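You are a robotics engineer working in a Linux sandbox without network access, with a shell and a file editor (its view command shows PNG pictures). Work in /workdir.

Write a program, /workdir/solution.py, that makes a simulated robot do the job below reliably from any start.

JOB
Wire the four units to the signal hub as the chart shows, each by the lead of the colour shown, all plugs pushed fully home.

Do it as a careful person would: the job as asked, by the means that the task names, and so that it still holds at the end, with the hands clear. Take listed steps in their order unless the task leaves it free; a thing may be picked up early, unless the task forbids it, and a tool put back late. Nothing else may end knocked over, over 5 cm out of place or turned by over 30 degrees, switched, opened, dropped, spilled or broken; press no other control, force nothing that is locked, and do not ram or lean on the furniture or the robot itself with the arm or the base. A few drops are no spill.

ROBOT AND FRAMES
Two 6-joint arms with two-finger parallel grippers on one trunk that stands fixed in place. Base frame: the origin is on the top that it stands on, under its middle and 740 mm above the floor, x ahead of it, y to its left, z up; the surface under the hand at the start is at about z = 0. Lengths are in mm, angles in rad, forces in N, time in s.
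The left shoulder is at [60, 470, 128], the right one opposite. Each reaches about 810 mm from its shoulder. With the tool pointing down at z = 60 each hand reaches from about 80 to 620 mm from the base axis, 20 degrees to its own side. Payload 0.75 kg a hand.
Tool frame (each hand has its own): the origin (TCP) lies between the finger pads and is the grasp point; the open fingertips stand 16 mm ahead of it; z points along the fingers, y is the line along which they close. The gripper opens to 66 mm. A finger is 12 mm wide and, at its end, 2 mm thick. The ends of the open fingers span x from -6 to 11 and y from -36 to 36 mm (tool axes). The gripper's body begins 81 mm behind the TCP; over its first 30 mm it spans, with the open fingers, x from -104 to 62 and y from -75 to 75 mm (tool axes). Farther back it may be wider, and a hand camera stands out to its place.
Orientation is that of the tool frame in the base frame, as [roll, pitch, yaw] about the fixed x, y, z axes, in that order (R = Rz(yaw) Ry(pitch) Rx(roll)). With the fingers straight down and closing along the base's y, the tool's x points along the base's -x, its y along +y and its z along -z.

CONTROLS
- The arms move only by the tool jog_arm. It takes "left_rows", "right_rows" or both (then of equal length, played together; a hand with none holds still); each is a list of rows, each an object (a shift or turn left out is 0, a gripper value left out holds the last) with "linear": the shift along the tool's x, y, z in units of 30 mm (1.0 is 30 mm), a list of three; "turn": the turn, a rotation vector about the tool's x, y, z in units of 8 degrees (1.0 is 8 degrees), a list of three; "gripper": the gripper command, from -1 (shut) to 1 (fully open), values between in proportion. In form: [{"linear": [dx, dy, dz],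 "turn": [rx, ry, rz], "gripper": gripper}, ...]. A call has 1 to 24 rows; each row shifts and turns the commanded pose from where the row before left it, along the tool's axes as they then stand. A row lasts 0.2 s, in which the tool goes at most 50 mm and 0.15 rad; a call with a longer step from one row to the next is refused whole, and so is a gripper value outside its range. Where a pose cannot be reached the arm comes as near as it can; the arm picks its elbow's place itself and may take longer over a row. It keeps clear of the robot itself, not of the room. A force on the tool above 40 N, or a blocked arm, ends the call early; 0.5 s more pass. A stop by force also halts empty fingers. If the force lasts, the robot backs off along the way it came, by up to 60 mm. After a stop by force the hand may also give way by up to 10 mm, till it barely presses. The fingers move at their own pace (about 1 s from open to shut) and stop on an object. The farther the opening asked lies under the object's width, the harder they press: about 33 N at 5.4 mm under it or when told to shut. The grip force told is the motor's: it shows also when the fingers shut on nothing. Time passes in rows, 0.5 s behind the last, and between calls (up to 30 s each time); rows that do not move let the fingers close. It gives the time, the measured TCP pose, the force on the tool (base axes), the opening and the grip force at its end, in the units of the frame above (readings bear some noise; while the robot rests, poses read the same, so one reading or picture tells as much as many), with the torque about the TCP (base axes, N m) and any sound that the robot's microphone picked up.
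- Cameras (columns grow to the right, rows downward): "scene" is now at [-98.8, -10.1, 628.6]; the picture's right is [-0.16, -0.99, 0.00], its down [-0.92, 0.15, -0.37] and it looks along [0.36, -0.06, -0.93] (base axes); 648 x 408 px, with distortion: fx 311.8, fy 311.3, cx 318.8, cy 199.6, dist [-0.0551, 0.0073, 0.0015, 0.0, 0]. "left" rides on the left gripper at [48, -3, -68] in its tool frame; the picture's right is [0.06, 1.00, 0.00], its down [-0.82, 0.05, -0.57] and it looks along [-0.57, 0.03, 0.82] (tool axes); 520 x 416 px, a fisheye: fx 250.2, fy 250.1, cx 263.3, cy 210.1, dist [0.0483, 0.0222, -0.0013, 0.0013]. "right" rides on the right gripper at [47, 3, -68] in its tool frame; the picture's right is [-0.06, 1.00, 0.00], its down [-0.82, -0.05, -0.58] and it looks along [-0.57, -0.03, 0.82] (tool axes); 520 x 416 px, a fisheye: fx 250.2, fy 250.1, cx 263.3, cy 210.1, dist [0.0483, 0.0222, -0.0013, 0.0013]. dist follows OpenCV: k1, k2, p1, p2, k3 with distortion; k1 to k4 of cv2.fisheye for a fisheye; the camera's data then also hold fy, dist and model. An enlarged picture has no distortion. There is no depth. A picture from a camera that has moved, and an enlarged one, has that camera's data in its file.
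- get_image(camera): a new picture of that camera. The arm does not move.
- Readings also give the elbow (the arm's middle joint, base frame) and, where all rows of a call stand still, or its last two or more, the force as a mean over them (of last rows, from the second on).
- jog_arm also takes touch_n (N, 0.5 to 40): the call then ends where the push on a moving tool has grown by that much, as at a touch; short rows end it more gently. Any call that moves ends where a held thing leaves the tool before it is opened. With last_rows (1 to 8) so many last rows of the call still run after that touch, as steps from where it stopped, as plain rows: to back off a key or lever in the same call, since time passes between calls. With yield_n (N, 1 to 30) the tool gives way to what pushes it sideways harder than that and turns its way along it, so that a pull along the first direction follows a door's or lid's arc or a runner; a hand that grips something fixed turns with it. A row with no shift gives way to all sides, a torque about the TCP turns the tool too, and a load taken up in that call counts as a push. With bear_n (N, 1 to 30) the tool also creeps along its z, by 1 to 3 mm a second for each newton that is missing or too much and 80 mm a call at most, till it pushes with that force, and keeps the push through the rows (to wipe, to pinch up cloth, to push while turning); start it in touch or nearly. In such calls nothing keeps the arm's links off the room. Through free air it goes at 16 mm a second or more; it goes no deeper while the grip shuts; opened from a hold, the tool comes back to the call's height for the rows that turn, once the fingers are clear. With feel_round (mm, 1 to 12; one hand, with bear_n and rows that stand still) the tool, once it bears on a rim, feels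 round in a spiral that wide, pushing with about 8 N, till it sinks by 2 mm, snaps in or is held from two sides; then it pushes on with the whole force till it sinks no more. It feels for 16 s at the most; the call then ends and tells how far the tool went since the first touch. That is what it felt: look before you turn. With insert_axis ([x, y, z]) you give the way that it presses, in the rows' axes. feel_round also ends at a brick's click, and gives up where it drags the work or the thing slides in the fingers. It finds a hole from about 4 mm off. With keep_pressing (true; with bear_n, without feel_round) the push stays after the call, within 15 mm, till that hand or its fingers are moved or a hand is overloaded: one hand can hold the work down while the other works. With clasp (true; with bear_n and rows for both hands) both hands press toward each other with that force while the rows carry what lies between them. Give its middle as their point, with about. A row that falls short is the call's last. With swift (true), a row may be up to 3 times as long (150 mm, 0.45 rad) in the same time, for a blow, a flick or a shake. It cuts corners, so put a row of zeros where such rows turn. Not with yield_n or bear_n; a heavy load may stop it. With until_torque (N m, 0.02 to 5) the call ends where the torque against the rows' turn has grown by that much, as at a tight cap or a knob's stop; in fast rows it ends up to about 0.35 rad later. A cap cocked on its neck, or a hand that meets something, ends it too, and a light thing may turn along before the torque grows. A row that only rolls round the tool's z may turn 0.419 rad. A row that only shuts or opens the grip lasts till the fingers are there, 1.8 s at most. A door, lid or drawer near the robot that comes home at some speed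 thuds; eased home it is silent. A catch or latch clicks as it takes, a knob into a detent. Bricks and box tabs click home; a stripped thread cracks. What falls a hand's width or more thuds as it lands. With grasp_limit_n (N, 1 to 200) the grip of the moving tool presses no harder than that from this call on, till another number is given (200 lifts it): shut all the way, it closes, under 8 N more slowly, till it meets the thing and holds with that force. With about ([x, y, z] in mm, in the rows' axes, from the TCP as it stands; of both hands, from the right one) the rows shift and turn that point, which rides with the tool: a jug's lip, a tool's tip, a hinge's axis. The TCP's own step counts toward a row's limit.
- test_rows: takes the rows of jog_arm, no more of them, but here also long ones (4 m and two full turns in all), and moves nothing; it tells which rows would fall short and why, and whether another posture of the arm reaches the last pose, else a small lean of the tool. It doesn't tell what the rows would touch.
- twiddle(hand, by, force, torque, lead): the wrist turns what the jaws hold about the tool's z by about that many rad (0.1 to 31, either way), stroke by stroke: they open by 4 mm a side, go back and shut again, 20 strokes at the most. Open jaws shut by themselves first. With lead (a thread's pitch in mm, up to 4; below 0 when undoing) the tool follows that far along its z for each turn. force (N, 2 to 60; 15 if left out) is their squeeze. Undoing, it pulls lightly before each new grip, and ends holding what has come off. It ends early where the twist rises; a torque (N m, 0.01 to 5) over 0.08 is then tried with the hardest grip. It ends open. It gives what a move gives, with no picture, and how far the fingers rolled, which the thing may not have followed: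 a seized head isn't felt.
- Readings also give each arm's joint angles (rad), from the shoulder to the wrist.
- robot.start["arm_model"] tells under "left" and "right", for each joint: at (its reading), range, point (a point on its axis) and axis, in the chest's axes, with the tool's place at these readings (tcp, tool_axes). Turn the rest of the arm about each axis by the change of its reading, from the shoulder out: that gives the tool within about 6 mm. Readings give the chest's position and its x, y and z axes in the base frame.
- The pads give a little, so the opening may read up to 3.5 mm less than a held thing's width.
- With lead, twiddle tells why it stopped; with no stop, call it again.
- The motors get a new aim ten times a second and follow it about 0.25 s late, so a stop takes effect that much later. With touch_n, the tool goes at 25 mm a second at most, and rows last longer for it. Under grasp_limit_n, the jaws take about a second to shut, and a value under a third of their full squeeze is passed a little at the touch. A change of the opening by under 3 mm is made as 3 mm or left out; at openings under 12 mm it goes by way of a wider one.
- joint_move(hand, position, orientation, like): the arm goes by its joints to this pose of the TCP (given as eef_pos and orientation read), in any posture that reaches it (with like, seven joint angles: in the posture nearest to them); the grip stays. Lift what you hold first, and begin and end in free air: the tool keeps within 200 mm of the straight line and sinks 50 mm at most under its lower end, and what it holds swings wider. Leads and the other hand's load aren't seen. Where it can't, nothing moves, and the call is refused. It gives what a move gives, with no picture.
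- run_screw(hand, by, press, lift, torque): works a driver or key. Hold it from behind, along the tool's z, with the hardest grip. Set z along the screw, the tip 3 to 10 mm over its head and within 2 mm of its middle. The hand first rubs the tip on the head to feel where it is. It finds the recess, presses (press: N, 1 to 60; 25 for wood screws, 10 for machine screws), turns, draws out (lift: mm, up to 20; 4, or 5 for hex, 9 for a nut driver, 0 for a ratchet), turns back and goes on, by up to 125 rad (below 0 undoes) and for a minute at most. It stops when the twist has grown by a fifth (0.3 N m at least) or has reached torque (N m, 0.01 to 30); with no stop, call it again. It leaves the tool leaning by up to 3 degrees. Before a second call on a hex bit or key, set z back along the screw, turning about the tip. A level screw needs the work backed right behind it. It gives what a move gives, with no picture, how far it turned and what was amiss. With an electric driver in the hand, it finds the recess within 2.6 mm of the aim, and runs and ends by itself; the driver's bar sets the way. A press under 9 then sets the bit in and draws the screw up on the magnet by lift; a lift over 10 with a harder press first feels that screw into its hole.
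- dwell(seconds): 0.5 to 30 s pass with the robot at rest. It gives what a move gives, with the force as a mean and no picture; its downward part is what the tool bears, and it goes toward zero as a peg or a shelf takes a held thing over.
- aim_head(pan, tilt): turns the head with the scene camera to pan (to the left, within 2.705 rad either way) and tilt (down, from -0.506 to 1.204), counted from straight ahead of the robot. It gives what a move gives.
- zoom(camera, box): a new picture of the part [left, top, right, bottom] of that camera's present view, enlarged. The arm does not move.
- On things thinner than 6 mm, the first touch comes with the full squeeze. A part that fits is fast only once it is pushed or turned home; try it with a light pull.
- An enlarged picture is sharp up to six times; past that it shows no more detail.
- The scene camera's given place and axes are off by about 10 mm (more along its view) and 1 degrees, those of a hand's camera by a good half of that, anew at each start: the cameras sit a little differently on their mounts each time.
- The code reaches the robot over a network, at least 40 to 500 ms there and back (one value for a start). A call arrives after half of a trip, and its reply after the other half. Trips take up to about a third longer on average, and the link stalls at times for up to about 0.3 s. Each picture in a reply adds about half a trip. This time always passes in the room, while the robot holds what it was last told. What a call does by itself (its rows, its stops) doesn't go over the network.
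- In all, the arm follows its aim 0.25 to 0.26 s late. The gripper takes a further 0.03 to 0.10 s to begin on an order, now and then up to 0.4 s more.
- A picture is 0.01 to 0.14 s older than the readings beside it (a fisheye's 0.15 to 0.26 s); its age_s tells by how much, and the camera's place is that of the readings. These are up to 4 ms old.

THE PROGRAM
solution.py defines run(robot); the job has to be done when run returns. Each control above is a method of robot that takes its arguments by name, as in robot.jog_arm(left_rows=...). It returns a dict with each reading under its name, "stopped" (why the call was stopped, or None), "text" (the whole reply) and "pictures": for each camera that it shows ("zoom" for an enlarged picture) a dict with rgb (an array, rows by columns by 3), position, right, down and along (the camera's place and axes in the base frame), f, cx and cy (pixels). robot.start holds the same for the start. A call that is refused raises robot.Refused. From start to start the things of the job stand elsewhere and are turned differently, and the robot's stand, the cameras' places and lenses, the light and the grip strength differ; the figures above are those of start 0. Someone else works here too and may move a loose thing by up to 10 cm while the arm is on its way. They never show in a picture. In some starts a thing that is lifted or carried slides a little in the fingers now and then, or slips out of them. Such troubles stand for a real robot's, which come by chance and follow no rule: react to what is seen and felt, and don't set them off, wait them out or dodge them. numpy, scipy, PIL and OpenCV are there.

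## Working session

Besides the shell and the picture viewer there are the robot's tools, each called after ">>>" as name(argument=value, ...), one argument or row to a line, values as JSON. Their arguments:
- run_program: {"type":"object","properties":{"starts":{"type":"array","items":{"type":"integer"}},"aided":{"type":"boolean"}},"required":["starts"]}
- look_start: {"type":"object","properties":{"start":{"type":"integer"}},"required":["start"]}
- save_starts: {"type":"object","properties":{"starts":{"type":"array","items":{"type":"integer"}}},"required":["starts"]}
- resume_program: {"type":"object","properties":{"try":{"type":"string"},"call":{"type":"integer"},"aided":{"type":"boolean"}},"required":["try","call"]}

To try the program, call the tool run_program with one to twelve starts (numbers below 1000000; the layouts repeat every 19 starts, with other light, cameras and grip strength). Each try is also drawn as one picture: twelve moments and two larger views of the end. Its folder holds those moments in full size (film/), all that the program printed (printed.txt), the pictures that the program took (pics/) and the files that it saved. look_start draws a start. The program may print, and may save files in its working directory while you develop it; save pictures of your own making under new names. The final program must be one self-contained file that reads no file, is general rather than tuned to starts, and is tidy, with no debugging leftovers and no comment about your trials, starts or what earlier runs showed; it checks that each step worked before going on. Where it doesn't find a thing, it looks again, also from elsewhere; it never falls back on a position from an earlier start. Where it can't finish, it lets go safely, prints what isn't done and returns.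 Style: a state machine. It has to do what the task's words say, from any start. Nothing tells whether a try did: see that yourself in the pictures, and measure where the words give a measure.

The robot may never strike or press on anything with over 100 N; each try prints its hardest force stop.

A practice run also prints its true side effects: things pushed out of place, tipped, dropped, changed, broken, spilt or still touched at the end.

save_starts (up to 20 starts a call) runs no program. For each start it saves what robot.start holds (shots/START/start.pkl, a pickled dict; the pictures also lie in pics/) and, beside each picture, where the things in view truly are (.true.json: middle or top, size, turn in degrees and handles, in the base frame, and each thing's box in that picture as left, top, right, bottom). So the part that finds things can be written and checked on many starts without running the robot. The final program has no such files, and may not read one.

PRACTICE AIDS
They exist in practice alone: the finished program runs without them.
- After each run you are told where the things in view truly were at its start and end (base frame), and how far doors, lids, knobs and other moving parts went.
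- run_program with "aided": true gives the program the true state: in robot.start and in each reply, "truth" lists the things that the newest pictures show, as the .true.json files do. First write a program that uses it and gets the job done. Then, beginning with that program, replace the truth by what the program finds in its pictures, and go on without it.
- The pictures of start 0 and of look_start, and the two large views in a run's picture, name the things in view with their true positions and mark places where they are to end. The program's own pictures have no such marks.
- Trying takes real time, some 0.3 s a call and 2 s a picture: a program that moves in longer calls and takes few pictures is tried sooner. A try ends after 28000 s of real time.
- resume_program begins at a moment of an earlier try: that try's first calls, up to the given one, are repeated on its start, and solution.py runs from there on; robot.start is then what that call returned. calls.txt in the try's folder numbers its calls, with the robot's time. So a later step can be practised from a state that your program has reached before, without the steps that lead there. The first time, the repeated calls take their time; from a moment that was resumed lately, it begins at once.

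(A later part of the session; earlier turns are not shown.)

```bash
cd /workdir; cat src/a_head.py src/h_job.py src/f_cal.py
```

```text
"""Wire four units to the signal hub as the chart shows.

Lengths are in mm and angles in rad unless a name says otherwise; places are in the base frame.
"""
import contextlib
import copy
import functools
import itertools
from collections import Counter
from dataclasses import dataclass

import cv2
import numpy as np
from scipy.optimize import least_squares, linear_sum_assignment
from scipy.spatial.transform import Rotation

# A plug: pin, coloured handle, black boot. Its place is the middle of the handle.
HANDLE_RADIUS = 7.5
HANDLE_LENGTH = 32.0
PIN_RADIUS = 3.2
PIN_LENGTH = 30.0
BOOT_RADIUS = 4.3
BOOT_LENGTH = 12.0
CABLE_RADIUS = 2.3
TIP_AHEAD = HANDLE_LENGTH / 2 + PIN_LENGTH
HUES = {"red": 4.0, "yellow": 48.0, "green": 124.0, "blue": 214.0}
VIVID = 0.25

# The boxes of the rig, each with its sockets in the face that looks at the robot.
SOCKET_HEIGHT = 34.0
SOCKET_RADIUS = 3.75
HUB_PITCH = 46.0

UP = np.array([0.0, 0.0, 1.0])
SIDE = {"left": 1.0, "right": -1.0}



# ---------------------------------------------------------------- the job

MOST_SURVEYS = 4
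MOST_ROUNDS = 48
MOST_SETBACKS = 30
MOST_PRESSES = 2
MOST_SWEEPS = 4
EMPTY_GRIP = 0.7
AIM_BELOW = 1.0  # a held pin is seen that much lower than it is
HEAD_AIMS = [(0.0, 0.98), (0.0, 0.85), (0.15, 1.05), (-0.15, 0.92)]

# Where a hand looks at the sockets from: before the faces, to its own side, height, yaw to that side, tilt (degrees).
CALIBRATION_VIEWS = [(100, 110, 170, -12, 38), (110, 50, 160, 0, 42), (150, 110, 120, -22, 28), (150, 210, 135, -45, 15),
                     (160, 270, 110, 0, 30), (130, 350, 95, -35, 22), (70, 335, 80, 0, 22), (70, 205, 80, 0, 22),
                     (120, 170, 85, 25, 22), (110, 80, 80, -25, 22), (80, 30, 80, 0, 22)]


class Job:
    def __init__(self, robot):
        self.robot = robot
        self.arms = [Arm(robot, hand) for hand in SIDE]
        self.head = None
        self.head_fix = Pose()
        self.head_sockets = None
        self.rig = None
        self.wanted = {}  # socket -> colour
        self.entered = set()  # sockets with a pin in them
        self.home = set()  # sockets whose plug has snapped home
        self.pressed = Counter()  # socket -> tries at a plug that is part way in
        self.swept = Counter()  # socket -> tries at drawing a cable away from it
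        self.planner = None
        self.task = None
        self.misses = []  # the tasks that failed since a plug last went home
        self.fumbles = Counter()  # colour -> misses at its handle since it was last drawn by its cable
        self.turned = []  # plugs that a hand's camera found to point the other way than the map suggests
        self.surveys = 0
        self.rounds = 0

    # ---- looking with the head

    def park(self, arm):
        arm.move(hand_pose([230.0, arm.side * 430.0, 280.0]), step=40.0)
        arm.anchor()

    def aim_head(self, pan, tilt):
        self.robot.aim_head(pan=pan, tilt=tilt)
        self.robot.dwell(seconds=0.5)
        self.head = View(self.robot.get_image(camera="scene")["pictures"]["scene"])

    def head_view(self, points):
        """An enlarged picture of these points from the head."""
        place = self.head.times(self.head_fix)
        reply = self.robot.zoom(camera="scene", box=self.head.placed(place).box(points))
        return View(reply["pictures"]["zoom"]).placed(place)

    def read_rig(self):
        """The sockets as the head sees them, and the colour that the chart asks for in each; or None."""
        tiles = [[[x, y + dy, SOCKET_HEIGHT] for x in (250, 510) for dy in (-180, 180)] for y in (-300, 0, 300)]
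        found = pick_sockets([place for tile in tiles for place in socket_candidates(self.head_view(tile))])
        if found is None:
            return None
        sockets, rig = np.vstack(found), Rig.through(*found)
        labels = []
        for index, place in enumerate(sockets):
            view = self.head_view([place + rig.R @ [0, y, z] for y in (-50, 50) for z in (-10, 35)])
            labels.append(socket_label(view, place, rig.inward, 14 if index < 4 else 40))
        for half, far in ((290, 190), (380, 290)):
            chart = rig.point([[x, y, z] for y in (-half, half) for x, z in ((90, 10), (far, 230))])
            words = chart_words(self.head_view(chart).rgb)
            if words is not None:
                units = match_print([name for name, _ in words.values()], labels[4:])
                ports = match_print([letter for _, letter in words.values()], labels[:4])
                if units is not None and ports is not None:
                    return sockets, rig, dict(zip([*map(int, ports), *(4 + int(u) for u in units)], 2 * list(words)))
        return None

    def map_table(self):
        """Maps at the height of lying plugs and of seated ones."""
        tiles = [[[x, y, 0.0] for x in (-50, self.rig.p[0] + 20) for y in ys] for ys in ((-420, 20), (-20, 420))]
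        views = [self.head_view(tile) for tile in tiles]
        return TableMap(views, self.rig, HANDLE_RADIUS), TableMap(views, self.rig, SOCKET_HEIGHT)

    def search_table(self):
        """A map from the hands' cameras, for a plug that the head does not find."""
        views = []
        for arm in self.arms:
            for y in (330.0, 110.0):
                arm.move(arm.within_reach(hand_pose([self.rig.p[0] - 40.0, arm.side * y, 200.0])))
                view = arm.picture()
                corners = [[x, arm.side * y + aside, 0.0] for x in (60.0, self.rig.p[0]) for aside in (-120, 120)]
                views += [view, arm.look(corners)]
            self.park(arm)
        return TableMap(views[::2] + views[1::2], self.rig, HANDLE_RADIUS)

    # ---- states

    def survey(self):
        """Find the sockets and read the chart."""
        self.surveys += 1
        if self.surveys > MOST_SURVEYS:
            return None
        for arm in self.arms:
            self.park(arm)
        for pan, tilt in HEAD_AIMS:
            self.aim_head(pan, tilt)
            reading = self.read_rig()
            if reading is not None:
                self.head_sockets, self.rig, self.wanted = reading
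                log("rig", self.rig.figures, self.wanted)  # dev
                return self.calibrate
        raise Setback("the sockets or the chart cannot be made out")

    def calibrate(self):
        """Look at the sockets with each hand from several places, to learn where the hands really are."""
        calibration = Calibration(self.arms, self.rig)
        change = 8.0 * (self.surveys - 1)
        for arm in self.arms:
            for back, side, height, yaw, tilt in CALIBRATION_VIEWS:
                rig = calibration.rig
                pose = hand_pose(rig.point([-back, arm.side * (side + change), height + change]),
                                 rig.yaw + arm.side * np.radians(yaw), np.radians(tilt))
                if arm.joints_for(pose) is not None:
                    arm.move(pose)
                    calibration.add(arm)
            self.park(arm)
            calibration.add_fingertips(arm)
        for arm in self.arms:
            calibration.match(arm, 0.03)
        for arm in self.arms:  # dev
            log("cal", arm.hand, arm.offsets * 1e3, arm.mount.p, rotvec(arm.mount.R) * 1e3, [(len(m), round(float(np.abs(m).max()) * 1e3, 1)) for m in calibration.misses(arm)])  # dev
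        if min(calibration.agreeing(arm) for arm in self.arms) < 7:
            raise Setback("the hands' views of the sockets do not agree")
        self.rig = calibration.rig
        self.head_fix = head_correction(self.head, bearings(self.head, self.head_sockets), self.rig.sockets)
        log("rig", self.rig.figures, np.degrees(self.rig.yaw), "head", self.head_fix.p, rotvec(self.head_fix.R) * 1e3)  # dev
        return self.choose


# ---------------------------------------------------------------- calibration on the sockets

class Rig(Pose):
    """The row of boxes. Its x points into the sockets; `spread` holds their y: the hub's four, then the units'."""

    def __init__(self, x, y, yaw, *units):
        super().__init__([x, y, 0.0], turn(UP, yaw))
        self.figures = np.array([x, y, yaw, *units])
        self.yaw = yaw
        self.inward = self.R[:, 0]
        self.spread = np.r_[HUB_PITCH * np.array([1.5, 0.5, -0.5, -1.5]), units]
        self.sockets = self.point([[0.0, y, SOCKET_HEIGHT] for y in self.spread])

    @classmethod
    def through(cls, hub, units):
        along = unit(units[0] - units[-1])
        scale = 3 * HUB_PITCH / np.linalg.norm(hub[0] - hub[-1])
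        return cls(*hub.mean(0)[:2], yaw_of(along) - np.pi / 2, *((units - hub.mean(0)) @ along * scale))


def sight_sockets(view, spots, sockets, doubt):
    """Which sockets a view's spots are if its axes are off by `doubt`: a score, their indices, and the camera's rays."""
    best, pairs = 0.0, []
    if not spots:
        return best, [], []
    rays = view.rays([spot[0] for spot in spots])
    ranges = np.linalg.norm(sockets - view.p, axis=1)
    expected = (sockets - view.p) / ranges[:, None]
    size = np.array([spot[1] for spot in spots])[:, None] * ranges / (2 * SOCKET_RADIUS * view.focal[0])
    possible = (rays @ expected.T > np.cos(doubt)) & (size > 0.65) & (size < 1.6)
    for (a, i), (b, j) in itertools.combinations_with_replacement(np.argwhere(possible), 2):
        if (a == b) != (i == j) or abs(rays[a] @ rays[b] - expected[i] @ expected[j]) > 0.03:
            continue
        count = 1 if a == b else 2
        spin = Rotation.align_vectors(expected[[i, j][:count]], rays[[a, b][:count]])[0]
        off = np.where(possible, np.arccos(np.clip(spin.apply(rays) @ expected.T, -1, 1)), np.inf)
        matched = [(off[:, k].argmin(), k) for k in range(len(sockets)) if off[:, k].min() < 0.025]
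        score = sum(1 - off[pair] / 0.05 for pair in matched) - 0.7 * spin.magnitude() / doubt
        if score > best:
            best, pairs = score, matched
    return best, [k for _, k in pairs], rays[[a for a, _ in pairs]] @ view.R


class Calibration:
    """Finds the rig's place, the offsets of the joints' readings and the cameras' mounts from sightings."""

    RIG_DOUBT = np.array([20.0, 20.0, 0.02, 6.0, 6.0, 6.0, 6.0])
    ARM_DOUBT = np.array([0.02, 0.02, 0.02, 0.05, 0.05, 0.05, 5.0, 5.0, 10.0, 0.01, 0.01, 0.01])

    def __init__(self, arms, rig):
        self.arms, self.rig = arms, rig
        self.first = np.r_[rig.figures, np.zeros(12 * len(arms))]
        self.doubt = np.r_[self.RIG_DOUBT, np.tile(self.ARM_DOUBT, len(arms))]
        self.x = np.zeros(len(self.first))
        self.views = {arm: [] for arm in arms}
        self.sightings = {arm: [] for arm in arms}
        self.tips = {}
        self.adopt(self.x)

    def adopt(self, x):
        figures = self.first + x * self.doubt
        self.rig = Rig(*figures[:7])
        for arm, own in zip(self.arms, figures[7:].reshape(-1, 12)):
            arm.offsets, arm.mount = own[:6], nudge(own[6:])

    def add(self, arm):
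        """Take in a picture. The hub's sockets look alike, so the first that counts has to show a unit's too."""
        view = arm.picture()
        spots = dark_spots(view.rgb, 3.0, 26.0)
        self.views[arm].append((arm.q, view, spots))
        keep("calview", arm.hand, arm.q, view)  # dev
        if self.sightings[arm]:
            self.match(arm, 0.1)
        else:
            towards = self.rig.R @ unit((self.rig.sockets[0] - view.p) @ self.rig.R * [1, 0, 1])
            _, indices, rays = max((sight_sockets(view, spots, self.rig.sockets + way * towards, 0.28)
                                    for way in range(-56, 57, 8)), key=lambda sighting: sighting[0])
            log("first", indices, _)  # dev
            if len(indices) > 4:
                self.sightings[arm] = [(arm.q, indices, rays)]
                self.fit()

    def add_fingertips(self, arm):
        rays = fingertip_rays(arm.lens, [view.rgb for _, view, _ in self.views[arm]])
        if rays is None:
            raise Setback(f"the {arm.hand} camera does not show the fingertips")
        self.tips[arm] = rays @ arm.lens.R
        self.fit()

    def match(self, arm, doubt):
        """Name the sockets in all of an arm's pictures afresh, and fit again."""
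        sightings = [(q, *sight_sockets(view.placed(arm.camera_at(q)), spots, self.rig.sockets, doubt)[1:])
                     for q, view, spots in self.views[arm]]
        self.sightings[arm] = [sighting for sighting in sightings if sighting[1]]
        self.fit()

    def misses(self, arm):
        """For each sighting of an arm the angles between the rays seen and expected."""
        return [bearings(arm.camera_at(q), self.rig.sockets[indices]) - rays for q, indices, rays in self.sightings[arm]]

    def misfit(self, x):
        self.adopt(x)
        sockets = np.concatenate([[], *(miss.ravel() for arm in self.arms for miss in self.misses(arm))]) / 0.002
        tips = [bearings(arm.lens.times(arm.mount), fingertips(arm.FULL_WIDTH)) - rays for arm, rays in self.tips.items()]
        return np.r_[x, sockets / (1 + (sockets / 2) ** 2) ** 0.25, np.ravel(tips) / 0.0015]

    def fit(self):
        self.x = least_squares(self.misfit, self.x, ftol=1e-3, max_nfev=25).x
        self.adopt(self.x)

    def agreeing(self, arm):
        """How many of an arm's sightings the fit explains."""
        return sum(np.abs(miss).max() < 0.008 for miss in self.misses(arm))


def bearings(camera, points):
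    local = camera.local(points)
    return local / np.linalg.norm(local, axis=1)[:, None]


def head_correction(view, rays, sockets):
    """The move of the head's camera, in its own frame, that puts its rays through the sockets."""
    doubt = np.array([8.0, 8.0, 12.0, 0.015, 0.015, 0.015])

    def misfit(x):
        return np.r_[x, (bearings(view.times(nudge(x * doubt)), sockets) - rays).ravel() / 0.001]

    return nudge(least_squares(misfit, np.zeros(6), loss="soft_l1").x * doubt)
```

```bash
cd /workdir; cat src/d_plug.py; cat devhead.py build.py summ.py
```

```text
# ---------------------------------------------------------------- seeing plugs and sockets

@dataclass
class Plug:
    colour: str
    centre: np.ndarray
    axis: np.ndarray

    @property
    def tip(self):
        return self.centre + TIP_AHEAD * self.axis

    def overlaps(self, other):
        return self.colour == other.colour and np.linalg.norm(self.centre - other.centre) < 12.0

    def carried(self, pose):
        return Plug(self.colour, pose.point(self.centre), pose.R @ self.axis)

    def surface(self, back=-HANDLE_LENGTH / 2, front=HANDLE_LENGTH / 2, radius=HANDLE_RADIUS):
        """Points on the two rims of a cylinder round the plug's axis."""
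        return np.vstack([ring(self.centre + along * self.axis, self.axis, radius) for along in (back, front)])


def ring(centre, axis, radius, count=48):
    angles = np.linspace(0, 2 * np.pi, count, endpoint=False)
    return centre + radius * np.c_[np.cos(angles), np.sin(angles)] @ frame(axis, [0.3, 0.1, 1.0])[:, 1:].T


class Outline:
    """The convex outline of some points in a picture."""

    def __init__(self, view, points):
        pixels = view.project(points)
        self.corners = pixels[cv2.convexHull(pixels.astype(np.float32), returnPoints=False)[:, 0]]
        self.sides = np.roll(self.corners, -1, axis=0) - self.corners
        self.lengths = np.linalg.norm(self.sides, axis=1)
        self.normals = self.sides[:, ::-1] * [1, -1] / self.lengths[:, None]

    def distance(self, pixels):
        """How far outside each pixel lies."""
        return (pixels @ self.normals.T - np.sum(self.normals * self.corners, axis=1)).max(1)

    def samples(self, count):
        """Evenly spread points with their outward normals."""
        ends = np.cumsum(self.lengths)
        way = np.linspace(0, ends[-1], count, endpoint=False)
        side = np.searchsorted(ends, way, side="right")
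        share = 1 - (ends[side] - way) / self.lengths[side]
        return self.corners[side] + share[:, None] * self.sides[side], self.normals[side]


def sample(image, pixels):
    pixels = np.asarray(pixels, np.float32)
    values = cv2.remap(image, pixels.reshape(len(pixels), -1, 2), None, cv2.INTER_LINEAR,
                       borderMode=cv2.BORDER_REPLICATE)
    return values.reshape(pixels.shape[:-1] + image.shape[2:])


def falling_edges(image, points, normals, reach):
    """Along each normal the place, within reach, where the image falls most."""
    gap = 3
    steps = np.arange(-int(reach) - gap, int(reach) + gap + 1)
    profiles = sample(image, points[:, None] + normals[:, None] * steps[:, None])
    fall = (profiles[:, :-2 * gap] - profiles[:, 2 * gap:]) * (1.0 - 0.4 * np.abs(steps[gap:-gap]) / reach)
    first = fall.argmax(1)
    window = np.take_along_axis(profiles, first[:, None] + np.arange(2 * gap + 1), axis=1)
    share = np.clip((window - window[:, -1:]) / np.maximum(window[:, :1] - window[:, -1:], 1e-3), 0, 1)
    return points + normals * (steps[first] + share.sum(1) - 0.5)[:, None]


def fit_plug(view, guess, held=False):
    """The plug near the guess, from the outline of its handle, or None. If held, dark edges may be fingers."""
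    colours = balanced(view.rgb)
    own = np.maximum(tint(colours, guess.colour), 0.0)
    others = [colour for colour in HUES if colour != guess.colour]
    darkest = 0.3 * np.percentile(colours.min(2), 90) if held else -1.0
    axes = frame(guess.axis, [0.3, 0.1, 1.0])

    def plug_at(x):
        return Plug(guess.colour, guess.centre + x[:3], unit(axes @ [1.0, *x[3:]]))

    def edges_near(plug, reach):
        points, normals = Outline(view, plug.surface()).samples(160)
        edges = falling_edges(own, points, normals, max(reach * view.scale(plug.centre), 3.0))
        inner, outer = sample(colours, edges - 4 * normals), sample(colours, edges + 4 * normals)
        inside = tint(inner, guess.colour)
        boot = Outline(view, plug.surface(-HANDLE_LENGTH / 2 - BOOT_LENGTH, -HANDLE_LENGTH / 2, BOOT_RADIUS))
        good = (view.shows(edges, 5) & (inside > 6.0 + 0.15 * inner.max(1)) & (tint(outer, guess.colour) < 0.6 * inside)
                & (outer.min(1) > darkest) & (vividness(outer, others) < VIVID) & (boot.distance(points) > 0))
        return edges[good], normals[good]

    def offsets(x, edges):
        return Outline(view, plug_at(x).surface()).distance(edges) / view.scale(guess.centre)

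    def refine(reaches):
        """How many edge points bear a fit out, and the fit."""
        x = np.zeros(5)
        for reach in reaches:
            edges, normals = edges_near(plug_at(x), reach)
            if len(edges) < 25:
                return 0, None
            x = least_squares(lambda x: np.r_[offsets(x, edges) / (0.06 * reach), x[:3] / 8.0, x[3:] / 0.3], x,
                              loss="cauchy" if reach < 6 else "soft_l1", x_scale=[1, 1, 1, 0.05, 0.05]).x
        plug = plug_at(x)
        close = np.abs(offsets(x, edges)) < 0.2
        along = unit(np.diff(view.project([plug.centre, plug.tip]), axis=0)[0])
        ahead, aside = np.array([along, along[::-1] * [1, -1]]) @ normals[close].T
        bounded = min((aside > 0.7).sum(), (aside < -0.7).sum()) >= 6 and (np.abs(ahead) > 0.5).sum() >= 8
        log("fit", plug.colour, len(edges), close.sum(), (aside > 0.7).sum(), (aside < -0.7).sum(), (ahead > 0.5).sum(), (ahead < -0.5).sum())  # dev
        return (close.sum(), plug) if bounded and close.sum() >= max(36, 0.7 * len(edges)) else (0, None)

    return max((refine(reaches) for reaches in ((2.5, 1.5, 0.8), (5.0, 2.0, 0.8), (10.0, 5.0, 2.0, 0.8))),
               key=lambda fit: fit[0])[1]


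def pin_covered(view, plug):
    """Whether a cable lies across the pin: its colour shows on the pin and, unlike a reflection, on both sides."""
    across = unit(np.cross(plug.axis, plug.centre - view.p))
    points = [[plug.centre + along * plug.axis + aside * across for aside in (-5.0, -2.0, 0.0, 2.0, 5.0)]
              for along in np.arange(HANDLE_LENGTH / 2, TIP_AHEAD + 6.0, 0.7)]
    pixels = view.project(points)
    in_view = Outline(view, plug.surface(radius=HANDLE_RADIUS + 0.5)).distance(pixels) > 2.0
    colours = sample(balanced(view.rgb), pixels)
    for colour in HUES:
        vivid = ((vividness(colours, [colour]) > VIVID) & in_view).reshape(-1, 5)
        if (vivid[:-7, 1:4].sum(1) >= 2).sum() >= 3 and vivid[:, 0].any() and vivid[:, 4].any():
            return True
    return False


def handle_covered(view, plug):
    """Whether another lead's cable lies over the handle."""
    across = unit(np.cross(plug.axis, plug.centre - view.p))
    pixels = view.project([plug.centre + along * plug.axis + aside * across
                           for along in np.linspace(-12.0, 12.0, 25) for aside in np.linspace(-5.0, 5.0, 11)])
    others = [colour for colour in HUES if colour != plug.colour]
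    return np.mean(vividness(sample(balanced(view.rgb), pixels), others) > VIVID) > 0.1


def boot_behind(view, plug):
    """Whether what shows behind the handle is the black boot and not the gleaming pin."""
    across = unit(np.cross(plug.axis, plug.centre - view.p))
    pixels = view.project([plug.centre - back * plug.axis + aside * across for aside in np.linspace(-2.4, 2.4, 5)
                           for back in HANDLE_LENGTH / 2 + np.arange(1.0, BOOT_LENGTH)])
    in_view = (Outline(view, plug.surface(radius=HANDLE_RADIUS + 0.5)).distance(pixels) > 2.0) & view.shows(pixels)
    return (sample(balanced(view.rgb), pixels).min(1)[in_view] > 45.0).sum() <= 0.2 * in_view.sum()


def fit_socket(view, guess, inward, plug=None):
    """The middle of the socket near the guess, in the plane of its face, or None."""
    value = -smooth(view.rgb, 0.6).mean(2)
    axes = frame(inward, UP)
    scale = view.scale(guess)
    hidden = [] if plug is None else [Outline(view, plug.surface(0.0, TIP_AHEAD, PIN_RADIUS + 0.6)),
                                      Outline(view, plug.surface())]
    centre, radius = guess, SOCKET_RADIUS
    for reach in (3.0, 1.5, 0.6):
        points, normals = Outline(view, ring(centre, inward, radius)).samples(72)
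        edges = falling_edges(value, points, normals, max(reach * scale, 3.0))
        inner, outer = edges - 3 * normals, edges + 3 * normals
        good = view.shows(outer, 1) & (sample(value, inner) > 0.55 * sample(value, outer))
        for outline in hidden:
            good &= outline.distance(inner) > 0
        if good.sum() < 20:
            return None
        flat = (view.on_plane(edges[good], guess, inward) - guess) @ axes[:, 1:]

        def misfit(x):
            return np.r_[(np.linalg.norm(flat - x[:2], axis=1) - x[2]) / (0.08 * reach), (x[2] - SOCKET_RADIUS) / 0.05]

        fit = least_squares(misfit, [*((centre - guess) @ axes[:, 1:]), radius], loss="cauchy")
        centre, radius = guess + axes[:, 1:] @ fit.x[:2], fit.x[2]
    close = np.abs(fit.fun[:-1]) * 0.08 * reach < 0.2
    log("socket", good.sum(), close.sum(), radius)  # dev
    return centre if close.sum() >= 20 and abs(radius - SOCKET_RADIUS) < 0.4 else None


def fingertip_rays(lens, pictures):
    """The rays to the inner corners of both open fingertips, from pictures with differing grounds; or None."""
    left, top, right, bottom = lens.box([[6.0, y, z] for y in (-64, 64) for z in (0, 90)] + [[6.0, 0.0, -15.0]])
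    value = np.max([rgb.max(2) / np.percentile(rgb.max(2), 80) for rgb in pictures], axis=0)[top:bottom, left:right]
    fine = 3
    black = (cv2.resize(smooth(value, 0.5), None, fx=fine, fy=fine, interpolation=cv2.INTER_CUBIC) < 0.5).astype(np.uint8)
    _, labels, stats, _ = cv2.connectedComponentsWithStats(cv2.morphologyEx(black, cv2.MORPH_OPEN, disc(4)))
    fingers = 1 + np.argsort(-stats[1:, cv2.CC_STAT_AREA])[:2]
    if len(fingers) < 2:
        return None
    corners = []
    for side, finger in zip((-1, 1), sorted(fingers, key=lambda label: stats[label, 0])):
        rows, columns = np.nonzero(black & cv2.dilate((labels == finger).astype(np.uint8), disc(4)))
        best = np.argmin(0.7 * side * columns + rows)
        corners.append(np.array([columns[best] + 0.5 - 0.5 * side, rows[best]]) / fine + [left - 0.5, top - 0.5])
    return lens.rays(corners)


def fingertips(width):
    return np.array([[6.0, -width / 2, 16.0], [6.0, width / 2, 16.0]])


class TableMap:
    """What lies at one height in front of the rig, from above: row and column are x and y in mm from a corner."""

    SHAPE = (600, 1040)

    def __init__(self, views, rig, height):
        self.views = views
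        self.corner = np.array([-80.0, -520.0, height])
        self.rgb = np.zeros((*self.SHAPE, 3), np.uint8)
        self.seen = np.zeros(self.SHAPE, bool)
        for view in views:
            image, shown = view.flatten(self.corner, np.array([0.0, 1.0, 0.0]), np.array([1.0, 0.0, 0.0]), self.SHAPE)
            self.rgb[shown] = image[shown]
            self.seen |= shown
        rows, columns = np.mgrid[:self.SHAPE[0], :self.SHAPE[1]]
        self.seen &= rig.local(np.dstack([rows, columns, 0 * rows]) + self.corner)[..., 0] < 30
        colours = smooth(self.rgb, 0.6)
        value, chroma = colours.max(2), np.ptp(colours, axis=2)
        self.dark = np.clip(2.0 - value / (0.3 * np.median(value[self.seen])), 0, 1) * self.seen
        self.masks = {}
        neutral = balanced(self.rgb)
        for colour in HUES:
            vivid = cv2.dilate(vividness(neutral, [colour]), disc(3)) > VIVID
            mask = colour_mask(self.rgb, colour) & self.seen & vivid
            self.masks[colour] = (mask & (chroma > 0.45 * cv2.dilate(chroma * mask, disc(3)))).astype(np.float32)
        self.coloured = np.max(list(self.masks.values()), axis=0)

    def pixels(self, points):
        return (np.asarray(points) - self.corner)[..., 1::-1]

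    def shows_at(self, point, place):
        """Whether a point above the map's height appears at a place in one of the views."""
        return any(np.linalg.norm(view.on_plane(view.project(point), self.corner)[0] - place) < 12 for view in self.views)

    def share(self, image, centres, yaws, along, across):
        """The mean of an image over a patch that lies at each of the centres, turned by each of the yaws."""
        u, v = (grid.ravel() for grid in np.meshgrid(along, across))
        cos, sin = np.cos(yaws)[:, None], np.sin(yaws)[:, None]
        patch = np.dstack([u * sin + v * cos, u * cos - v * sin])
        return sample(image, self.pixels(centres)[:, None, None] + patch).mean(2)

    def plugs(self, colour, known):
        """What looks like a plug of that colour away from the known places, the likeliest first."""
        mask = self.masks[colour]
        hidden = self.coloured - mask
        thick = cv2.GaussianBlur(mask, (0, 0), 4.0)
        found = []
        while thick.max() > 0.52 and len(found) < 8:
            row, column = np.unravel_index(thick.argmax(), thick.shape)
            centre, yaw = self.corner + [row, column, 0], 0.0
            for shift, swing, count in ((12.0, np.pi, 36), (2.0, 0.2, 11)):
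                steps = np.linspace(-shift, shift, 9)
                centres = centre + np.array([[x, y, 0.0] for x in steps for y in steps])
                yaws = yaw + np.linspace(-swing, swing, count)
                handle = self.share(mask + 0.6 * hidden, centres, yaws, range(-15, 16, 3), np.linspace(-6.5, 6.5, 6))
                beside = self.share(mask, centres, yaws, np.linspace(-15, 15, 7), [-11, -9.5, 9.5, 11])
                ends = self.share(mask, centres, yaws, [-22, -20, 20, 22], [-5, 0, 5])
                boot = self.share(np.maximum(self.dark, 0.3 * hidden), centres, yaws, [-26, -24, -22], [-2, 0, 2])
                score = handle - 0.5 * beside - 0.4 * ends + 0.4 * boot
                i, j = np.unravel_index(score.argmax(), score.shape)
                centre, yaw = centres[i], yaws[j]
            cv2.circle(thick, (int(column), int(row)), 10, 0.0, -1)
            ends = self.pixels([centre + way * 12 * direction(yaw) for way in (-1, 1)]).astype(int)
            cv2.line(thick, tuple(ends[0]), tuple(ends[1]), 0.0, 18)
            found.append((score[i, j], Plug(colour, centre, direction(yaw))))
        found.sort(key=lambda entry: -entry[0])
        log("plugs", colour, [(round(float(s), 2), p.centre[:2].round().tolist(), round(np.degrees(yaw_of(p.axis)))) for s, p in found])  # dev
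        plugs = []
        for score, plug in found:
            twice = any(plug.overlaps(other) for other in plugs)
            if score > 0.85 and not twice and not any(self.shows_at(place, plug.centre) for place in known):
                plugs.append(plug)
        return plugs

    def depth_in(self, socket, inward, colour):
        """How deep the pin of a plug of that colour is in a socket, or None if no such plug shows there."""
        depths = np.arange(4.0, PIN_LENGTH + 4.0)
        centres, yaws = socket + (depths[:, None] - TIP_AHEAD) * inward, np.array([yaw_of(inward)])
        maybe = 0.5 * self.masks[colour] + 0.5 * self.coloured
        handle = self.share(maybe, centres, yaws, np.linspace(-16, 16, 17), [-5, -2, 2, 5])[:, 0]
        ends = self.share(self.masks[colour], centres, yaws, [-23, -21, 21, 23], [-5, -2, 2, 5])[:, 0]
        score = handle - 0.3 * ends
        return float(depths[score > score.max() - 0.02].mean()) if handle.max() > 0.55 else None

    def clutter(self, plugs, ignored=None):
        """Where cables and these plugs lie, without one plug and the start of its cable."""
        things = self.coloured.copy()
        for plug in plugs:
            ends = self.pixels([plug.centre - 28 * plug.axis, plug.tip]).round().astype(int)
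            cv2.line(things, tuple(ends[0]), tuple(ends[1]), 1.0, 8)
        if ignored is not None:
            body = self.pixels(ignored.surface(-30.0, TIP_AHEAD + 2, HANDLE_RADIUS + 2.5)).round().astype(np.int32)
            cv2.fillConvexPoly(things, cv2.convexHull(body), 0.0)
        return things

    def way_along(self, colour, start, radius):
        """For each pixel of a lead how far along the cable it is from a circle round a place; else -1."""
        bridged = cv2.dilate(self.masks[colour], disc(7)) * np.maximum(self.coloured, self.dark)
        line = (cv2.dilate(np.maximum(self.masks[colour], bridged), disc(2)) > 0).astype(np.uint8)
        front = cv2.circle(np.zeros_like(line), tuple(self.pixels(start).round().astype(int)), radius, 1, -1) & line
        way = np.full(self.SHAPE, -1.0)
        for step in range(0, 600, 3):
            way[front > 0] = step
            front = cv2.dilate(front, disc(3)) & line & (way < 0)
        return np.where(self.masks[colour] > 0, way, -1.0)

    def middle(self, colour):
        """The mean place of what shows of a lead."""
        pixels = np.argwhere(self.masks[colour] > 0)
        return self.corner + [*(pixels.mean(0) if len(pixels) else np.array(self.SHAPE) / 2), 0]

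    def far_end(self, colour, start):
        """The end of the visible cable that begins nearest to a place, or None."""
        places = np.argwhere(cv2.erode(self.masks[colour], disc(1)) > 0) @ np.eye(2, 3) + self.corner
        if len(places) == 0:
            return None
        way = self.way_along(colour, places[np.linalg.norm(places - start, axis=1).argmin()], 6)
        return self.corner + [*np.unravel_index(way.argmax(), way.shape), 0]

    def cable_holds(self, colour, end):
        """Places to take a cable near its end: how far from the end, the place, and the direction to the end."""
        way = self.way_along(colour, end, 36)
        pixels = np.argwhere(way >= 0)
        ways = way[tuple(pixels.T)]
        holds = []
        for pixel in pixels[(ways >= 9) & (ways <= 130) & (ways % 9 == 0)]:
            near = np.linalg.norm(pixels - pixel, axis=1) < 10
            middle = pixels[near].mean(0)
            spread, axes = np.linalg.eigh(np.cov(pixels[near].T, bias=True))
            place = np.array([*(middle + self.corner[:2]), CABLE_RADIUS])
            if spread[1] > 6 * spread[0] > 0 and all(np.linalg.norm(place - hold[1]) > 7 for hold in holds):
                rising = (pixels[near] - middle) @ axes[:, 1] @ ways[near] > 0
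                holds.append((way[tuple(pixel)], place, np.r_[-axes[:, 1] if rising else axes[:, 1], 0.0]))
        return holds
import pickle, builtins, time, traceback
np.set_printoptions(precision=1, suppress=True, linewidth=200)
_out = open('out.txt', 'w'); _kept = []; _calls = [0]
_lines = [0]
def log(*a):
    _lines[0] += 1
    if _lines[0] > 30000: raise _Enough('log budget used up')
    builtins.print(f'[{_calls[0]}]', *[round(float(x), 2) if isinstance(x, (float, np.floating)) else x for x in a], file=_out, flush=True)
def log_reply(arm):
    r = arm.reply
    _kept.append(('jog', _calls[0], arm.hand, arm.aim.copy(), arm.q.copy(), arm.force, r[arm.hand + '_moment'], arm.width))
    extra = [l for l in r['text'].split('\n') if l.strip() and not l.startswith(('left_', 'right_', 'chest', 'head ', 'time')) and 'joints allow' not in l and 'stops so far' not in l]
    if extra or r['stopped']: log('   REPLY', r['stopped'], extra)
def keep(*a): _kept.append((a[0], _calls[0]) + tuple(dict(vars(x), _cls=type(x).__name__) if isinstance(x, (Pose, Plug)) else x for x in a[1:]))
_t0 = time.time()
class _Enough(BaseException): pass
class _Counted:
    def __init__(s, robot):
        s._r = robot; s.start = robot.start; s.Refused = robot.Refused
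        if RESUME is not None: s.start = dict(robot.start, pictures={h: dict(rgb=np.zeros((4, 4, 3)), position=[0, 0, 0], right=[1, 0, 0], down=[0, 1, 0], along=[0, 0, 1], f=1, cx=0, cy=0) for h in SIDE})
    def __getattr__(s, n):
        f = getattr(s._r, n)
        def g(**k):
            _calls[0] += 1
            if _calls[0] > 2200 or time.time() - _t0 > 1500: raise _Enough('call budget used up')
            return f(**k)
        return g

RESUME = None
def checkpoint(job):
    _kept.append(('state', _calls[0], dict(rig=job.rig.figures, wanted=job.wanted, entered=set(job.entered), home=set(job.home), pressed=dict(job.pressed), rounds=job.rounds - 1,
        head={k: v for k, v in vars(job.head).items() if k != 'rgb'}, fix=vars(job.head_fix), arms=[dict(offsets=a.offsets, mount=vars(a.mount), aim=a.aim, lens={k: v for k, v in vars(a.lens).items() if k != 'rgb'}) for a in job.arms])))
def _make(cls, d):
    o = object.__new__(cls); o.__dict__.update(d); return o
def resume(job):
    if RESUME is None: return None
    _calls[0], d = RESUME
    job.rig = Rig(*d['rig']); job.wanted, job.entered, job.home, job.pressed, job.rounds = d['wanted'], d['entered'], d['home'], Counter(d['pressed']), d['rounds']
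    job.head = _make(View, d['head']); job.head_fix = _make(Pose, d['fix'])
    for a, e in zip(job.arms, d['arms']): a.offsets, a.mount, a.aim, a.lens = e['offsets'], _make(Pose, e['mount']), e['aim'], _make(View, e['lens'])
    return job.choose
import sys,glob,re
# python3 build.py final | dev [experiment.py]
src=''.join(open(f).read() for f in sorted(glob.glob('src/[a-w]_*.py')))
if sys.argv[1]=='final':
    src=''.join(l for l in src.splitlines(True) if not l.rstrip().endswith('# dev'))
else:
    src+='\n'+open('devhead.py').read()
    for f in sys.argv[2:]: src+='\n'+open(f).read()
    src+='''
_run = run
def run(robot):
    try: _run(_Counted(robot))
    except (Exception, _Enough): _lines[0] = 0; log(traceback.format_exc()); print(traceback.format_exc()[-400:])
    finally: pickle.dump(_kept, open('log.pkl', 'wb'))
'''
compile(src,'solution.py','exec'); open('solution.py','w').write(src); print(len(src.splitlines()),'lines')
# python3 summ.py runprefix -> one short account per start
import sys,glob,re
for d in sorted(glob.glob(f'/workdir/runs/{sys.argv[1]}_start*'),key=lambda d:int(d.split('start')[1])):
    out=[]; top=0; miss=0
    for l in open(d+'/out.txt'):
        m=re.match(r'\[(\d+)\] (.*)',l)
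        if not m: 
            if 'Error' in l: out.append('CRASH '+l.strip())
            continue
        c,t=m.groups()
        if t.startswith('TASK'):
            g=re.search(r"TASK (\w)\w+ Plug\(colour='(\w+)'.*Grasp\(tilt=(.*?), roll=(.*?), skew=(.*?), ahead=(.*?)\) (\w+)",t)
            v=[float(x) for x in g.groups()[2:6]]; out.append(f"| {g[1].upper()}{g[2][:3]}>{g[7][0]}"+('' if v==[22,0,0,0] else '(%d,%d,%d,%d)'%tuple(v))); top=0; miss=0
        elif t.startswith('SWEEP') and 'True' in t: out.append('| SWEEP'+t[6])
        elif t.startswith('step'): top=max(top,float(re.search(r'F([\d.]+)',t)[1]))
        elif t.startswith('BIAS'): out.append('e%d'%top); top=0
        elif t.startswith('socket moved'):
            miss+=1
            if miss>2 and miss%2: out.append('retry')
        elif 'REPLY' in t:
            if 'snap' in t and 'REPLY None' in t: out.append('snap')
            else: out.append(f'<{c}:'+('40N' if 'passed its limit' in t else t.strip()[6:70])+'>')
        elif t.startswith('SETBACK'): out.append(f'<<{c}:{t[8:42].replace('the ','')}>>')
        elif t.startswith('STATE press'): out.append('| PRESS'); top=0
        elif t.startswith('STATE withdraw') and top: out.append('%d'%top); top=0
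    last=open(d+'/printed.txt').read().strip().split('\n')[-1] if glob.glob(d+'/printed.txt') else ''
    print(d.split('_')[-1],last[:100],'\n   ',' '.join(out)[:900])
```

```bash
cd /workdir; cp -r src src_bak4; grep -h "out of reach" runs/032_start*/out.txt | cut -c1-420 | head -8; cat ed.py; cat src/b_geom.py | head -150
```

```text
[523]    REPLY None ["right hand out of reach, approached as far as the arm can: row 1 (row 1: the arm can't take that pose from this posture; short by 0.0 mm and 0.07 rad)"]
[629]    REPLY None ["left hand out of reach, approached as far as the arm can: row 3 (row 3: the arm would meet the robot's body; short by 9.0 mm and 0.017 rad)"]
[630]    REPLY None ["left hand out of reach, approached as far as the arm can: row 1 (row 1: the arm would meet the robot's body; short by 8.0 mm and 0.017 rad)"]
[634]    REPLY None ["left hand out of reach, approached as far as the arm can: row 1 (row 1: the arm would meet the robot's body; short by 10.0 mm and 0.017 rad)"]
[635]    REPLY None ["left hand out of reach, approached as far as the arm can: row 1 (row 1: the arm would meet the robot's body; short by 5.0 mm and 0.017 rad)"]
[637]    REPLY None ["left hand out of reach, approached as far as the arm can: row 1 (row 1: the arm would meet the robot's body; short by 7.0 mm and 0.017 rad)"]
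[638]    REPLY None ["left hand out of reach, approached as far as the arm can: row 1 (row 1: the arm would meet the robot's body; short by 7.0 mm and 0.017 rad)"]
[639]    REPLY None ["left hand out of reach, approached as far as the arm can: row 1 (row 1: the arm would meet the robot's body; short by 12.0 mm and 0.017 rad)"]
def sub(f,a,b):
    f='/workdir/src/'+f; s=open(f).read(); assert s.count(a)==1,(f,a,s.count(a)); open(f,'w').write(s.replace(a,b))
def between(f,a,b,new):
    f='/workdir/src/'+f; s=open(f).read(); i=s.index(a); j=s.index(b,i) if b else len(s); open(f,'w').write(s[:i]+new+s[j:])

# ---------------------------------------------------------------- geometry

def unit(v):
    return np.asarray(v, float) / np.linalg.norm(v)


def turn(axis, angle):
    """Rotation matrix about a unit axis."""
    x, y, z = axis
    k = np.array([[0.0, -z, y], [z, 0.0, -x], [-y, x, 0.0]])
    return np.eye(3) + np.sin(angle) * k + (1.0 - np.cos(angle)) * k @ k


def rotvec(matrix):
    return Rotation.from_matrix(matrix).as_rotvec()


def from_rotvec(vector):
    return Rotation.from_rotvec(vector).as_matrix()


def direction(yaw, pitch=0.0):
    return np.array([np.cos(yaw) * np.cos(pitch), np.sin(yaw) * np.cos(pitch), np.sin(pitch)])


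def yaw_of(v):
    return float(np.arctan2(v[1], v[0]))


def wrap(angle):
    return (angle + np.pi) % (2 * np.pi) - np.pi


def frame(first, second):
    """Axes (columns) whose x lies along the first vector and whose y lies towards the second."""
    third = unit(np.cross(first, second))
    return np.c_[unit(first), np.cross(third, unit(first)), third]


class Pose:
    """A place with axes."""

    def __init__(self, p=(0.0, 0.0, 0.0), R=np.eye(3)):
        self.p, self.R = np.array(p, float), R

    def point(self, local):
        return self.p + np.asarray(local) @ self.R.T

    def local(self, point):
        return (point - self.p) @ self.R

    def shifted(self, shift):
        return Pose(self.p + shift, self.R)

    def times(self, other):
        return Pose(self.point(other.p), self.R @ other.R)

    def inverse(self):
        return Pose(-self.p @ self.R, self.R.T)


def nudge(six):
    """The small move given by a shift and a rotation vector."""
    return Pose(six[:3], from_rotvec(six[3:]))


def hand_pose(place, yaw=0.0, tilt=0.0, roll=0.0):
    """Fingers down, with the camera behind them as seen along the yaw; tilt swings the fingers forward."""
    return Pose(place, Rotation.from_euler("ZXY", [yaw, roll, np.pi - tilt]).as_matrix())


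class View(Pose):
    """A picture with its lens and its place."""

    def __init__(self, picture):
        axes = np.c_[picture["right"], picture["down"], picture["along"]]
        super().__init__(picture["position"], Rotation.from_matrix(axes).as_matrix())
        self.rgb = picture["rgb"]
        self.size = np.array(self.rgb.shape[1::-1])
        self.focal = np.array([picture["f"], picture.get("fy", picture["f"])])
        self.centre = np.array([picture["cx"], picture["cy"]])
        self.fisheye = picture.get("model") == "fisheye"
        self.dist = np.array(picture.get("dist", np.zeros(5)), float)

    def placed(self, pose):
        """The same picture, taken as seen from another place."""
        view = copy.copy(self)
        view.p, view.R = pose.p, pose.R
        return view

    def project(self, points):
        local = self.local(np.reshape(points, (-1, 3)))
        k = self.dist
        if self.fisheye:
            r = np.hypot(local[:, 0], local[:, 1]) + 1e-9
            t = np.arctan2(r, local[:, 2])
            flat = local[:, :2] * (t * np.polyval([*k[::-1], 1.0], t * t) / r)[:, None]
        else:
            flat = local[:, :2] / np.maximum(local[:, 2:], 1e-3)
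            if k.any():
                x, y = flat.T
                r2 = x * x + y * y
                radial = 1 + r2 * (k[0] + r2 * (k[1] + r2 * k[4]))
                flat = np.c_[x * radial + 2 * k[2] * x * y + k[3] * (r2 + 2 * x * x),
                             y * radial + 2 * k[3] * x * y + k[2] * (r2 + 2 * y * y)]
        return flat * self.focal + self.centre

    def rays(self, pixels):
        pixels = np.asarray(pixels, float).reshape(-1, 1, 2)
        lens = np.array([[self.focal[0], 0, self.centre[0]], [0, self.focal[1], self.centre[1]], [0, 0, 1]])
        undistort = cv2.fisheye.undistortPoints if self.fisheye else cv2.undistortPoints
        rays = np.c_[undistort(pixels, lens, self.dist).reshape(-1, 2), np.ones(len(pixels))]
        return rays / np.linalg.norm(rays, axis=1)[:, None] @ self.R.T

    def on_plane(self, pixels, point, normal=UP):
        rays = self.rays(pixels)
        return self.p + rays * ((np.asarray(point) - self.p) @ normal / (rays @ normal))[:, None]

    def scale(self, point):
        """Pixels to the millimetre at a point."""
        return self.focal[0] / max(self.local(point)[2], 1.0)

    def shows(self, pixels, margin=0.0):
        return np.all((pixels >= margin) & (pixels <= self.size - 1 - margin), axis=-1)

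    def box(self, points):
        """The part of the picture that holds the points, for an enlargement."""
        pixels = self.project(points)
        low = np.clip(np.floor(pixels.min(0)), 0, self.size - 24)
        high = np.clip(np.ceil(pixels.max(0)), low + 24, self.size)
        return [int(v) for v in (*low, *high)]

    def flatten(self, origin, right, down, shape):
        """The picture of a plane: pixel (row, column) shows origin + column * right + row * down."""
        rows, columns = np.mgrid[:shape[0], :shape[1]]
        points = origin + columns[..., None] * right + rows[..., None] * down
        pixels = self.project(points).reshape(*shape, 2).astype(np.float32)
        image = cv2.remap(self.rgb, pixels, None, cv2.INTER_LINEAR, borderMode=cv2.BORDER_REPLICATE)
        return image, self.shows(pixels)
```

```bash
cd /workdir; for s in 26 35; do echo == $s; n=$(grep -n "out of reach" runs/032_start$s/out.txt | head -1 | cut -d: -f1); sed -n "$((n-12)),$((n+22))p" runs/032_start$s/out.txt | grep -v "^\[[0-9]*\] fit\|option\|plugs " | cut -c1-260; done
```

```text
== 26
[511] SWEEP 4 False
[511] TASK right Plug(colour='yellow', centre=array([ 245.4, -111.5,    3.3]), axis=array([0.8, 0.6, 0. ])) Grasp(tilt=24.0, roll=0.0, skew=0.0, ahead=-55.0) None Plug(colour='yellow', centre=array([234.9, 106.6,   7.5]), axis=array([0.8, 0.6, 0. ]))
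[511] STATE pick
[517] settle 4 [1.2 0.1 1. ]
[521] settle 4 [0.1 3.6 3.3]
[522]    REPLY None ['heard: thud']
[522] grip 13.9 True
[522] SETBACK the fingers are 13.9 mm apart and do not hold what they should
[522] STATE recover
[522] STATE withdraw
[523]    REPLY None ["right hand out of reach, approached as far as the arm can: row 1 (row 1: the arm can't take that pose from this posture; short by 0.0 mm and 0.07 rad)"]
[525] SETBACK the right arm was held up on its way
[525] STATE recover
[525] STATE withdraw
[528] SETBACK the right arm was held up on its way
[528] STATE recover
[528] STATE withdraw
[531] SETBACK the right arm was held up on its way
[531] STATE recover
[531] STATE withdraw
[534] SETBACK the right arm was held up on its way
[534] STATE recover
[534] STATE withdraw
[537] SETBACK the right arm was held up on its way
[537] STATE recover
[537] STATE withdraw
[540] SETBACK the right arm was held up on its way
[540] STATE recover
[540] STATE withdraw
[543] SETBACK the right arm was held up on its way
[543] STATE recover
[543] STATE withdraw
[546] SETBACK the right arm was held up on its way
== 35
[621] STATE choose
[623] ROUND 12 home [0, 1, 2, 3, 5, 6, 7] {0: 32.5, 1: 32.5, 2: 33.0, 3: 32.5, 5: 32.0, 6: 32.0, 7: 32.0}
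[623] SWEEP 4 False
[623] TASK left Plug(colour='yellow', centre=array([59. , 39.5,  7.5]), axis=array([-0.7,  0.7,  0. ])) Grasp(tilt=22.0, roll=13.0, skew=30.0, ahead=-12.0) 4 None
[623] STATE pick
[628] lying [55.4 41.   7.8] 131.1 -1.39 moved [-3.6  1.5  0.3]
[629]    REPLY None ["left hand out of reach, approached as far as the arm can: row 3 (row 3: the arm would meet the robot's body; short by 9.0 mm and 0.017 rad)"]
[630]    REPLY None ["left hand out of reach, approached as far as the arm can: row 1 (row 1: the arm would meet the robot's body; short by 8.0 mm and 0.017 rad)"]
[631] settle 3 [-0.3  0.5  0.3]
[633] lying [55.6 41.3  7.9] 131.17 -1.27 moved [0.2 0.3 0. ]
[634]    REPLY None ["left hand out of reach, approached as far as the arm can: row 1 (row 1: the arm would meet the robot's body; short by 10.0 mm and 0.017 rad)"]
[635]    REPLY None ["left hand out of reach, approached as far as the arm can: row 1 (row 1: the arm would meet the robot's body; short by 5.0 mm and 0.017 rad)"]
[637]    REPLY None ["left hand out of reach, approached as far as the arm can: row 1 (row 1: the arm would meet the robot's body; short by 7.0 mm and 0.017 rad)"]
[638]    REPLY None ["left hand out of reach, approached as far as the arm can: row 1 (row 1: the arm would meet the robot's body; short by 7.0 mm and 0.017 rad)"]
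[638] settle 5 [5.  0.9 9.5]
[639]    REPLY None ["left hand out of reach, approached as far as the arm can: row 1 (row 1: the arm would meet the robot's body; short by 12.0 mm and 0.017 rad)"]
[640]    REPLY None ["left hand out of reach, approached as far as the arm can: row 1 (row 1: the arm would meet the robot's body; short by 4.0 mm and 0.0 rad)"]
[642] settle 4 [ 4.   1.  18.4]
[643] grip 0.0 False
[643] SETBACK the fingers are 0.0 mm apart and do not hold what they should
[643] STATE recover
[643] STATE withdraw
[646] SETBACK the left arm was held up on its way
[646] STATE recover
[646] STATE withdraw
[650] SETBACK the left arm was held up on its way
```

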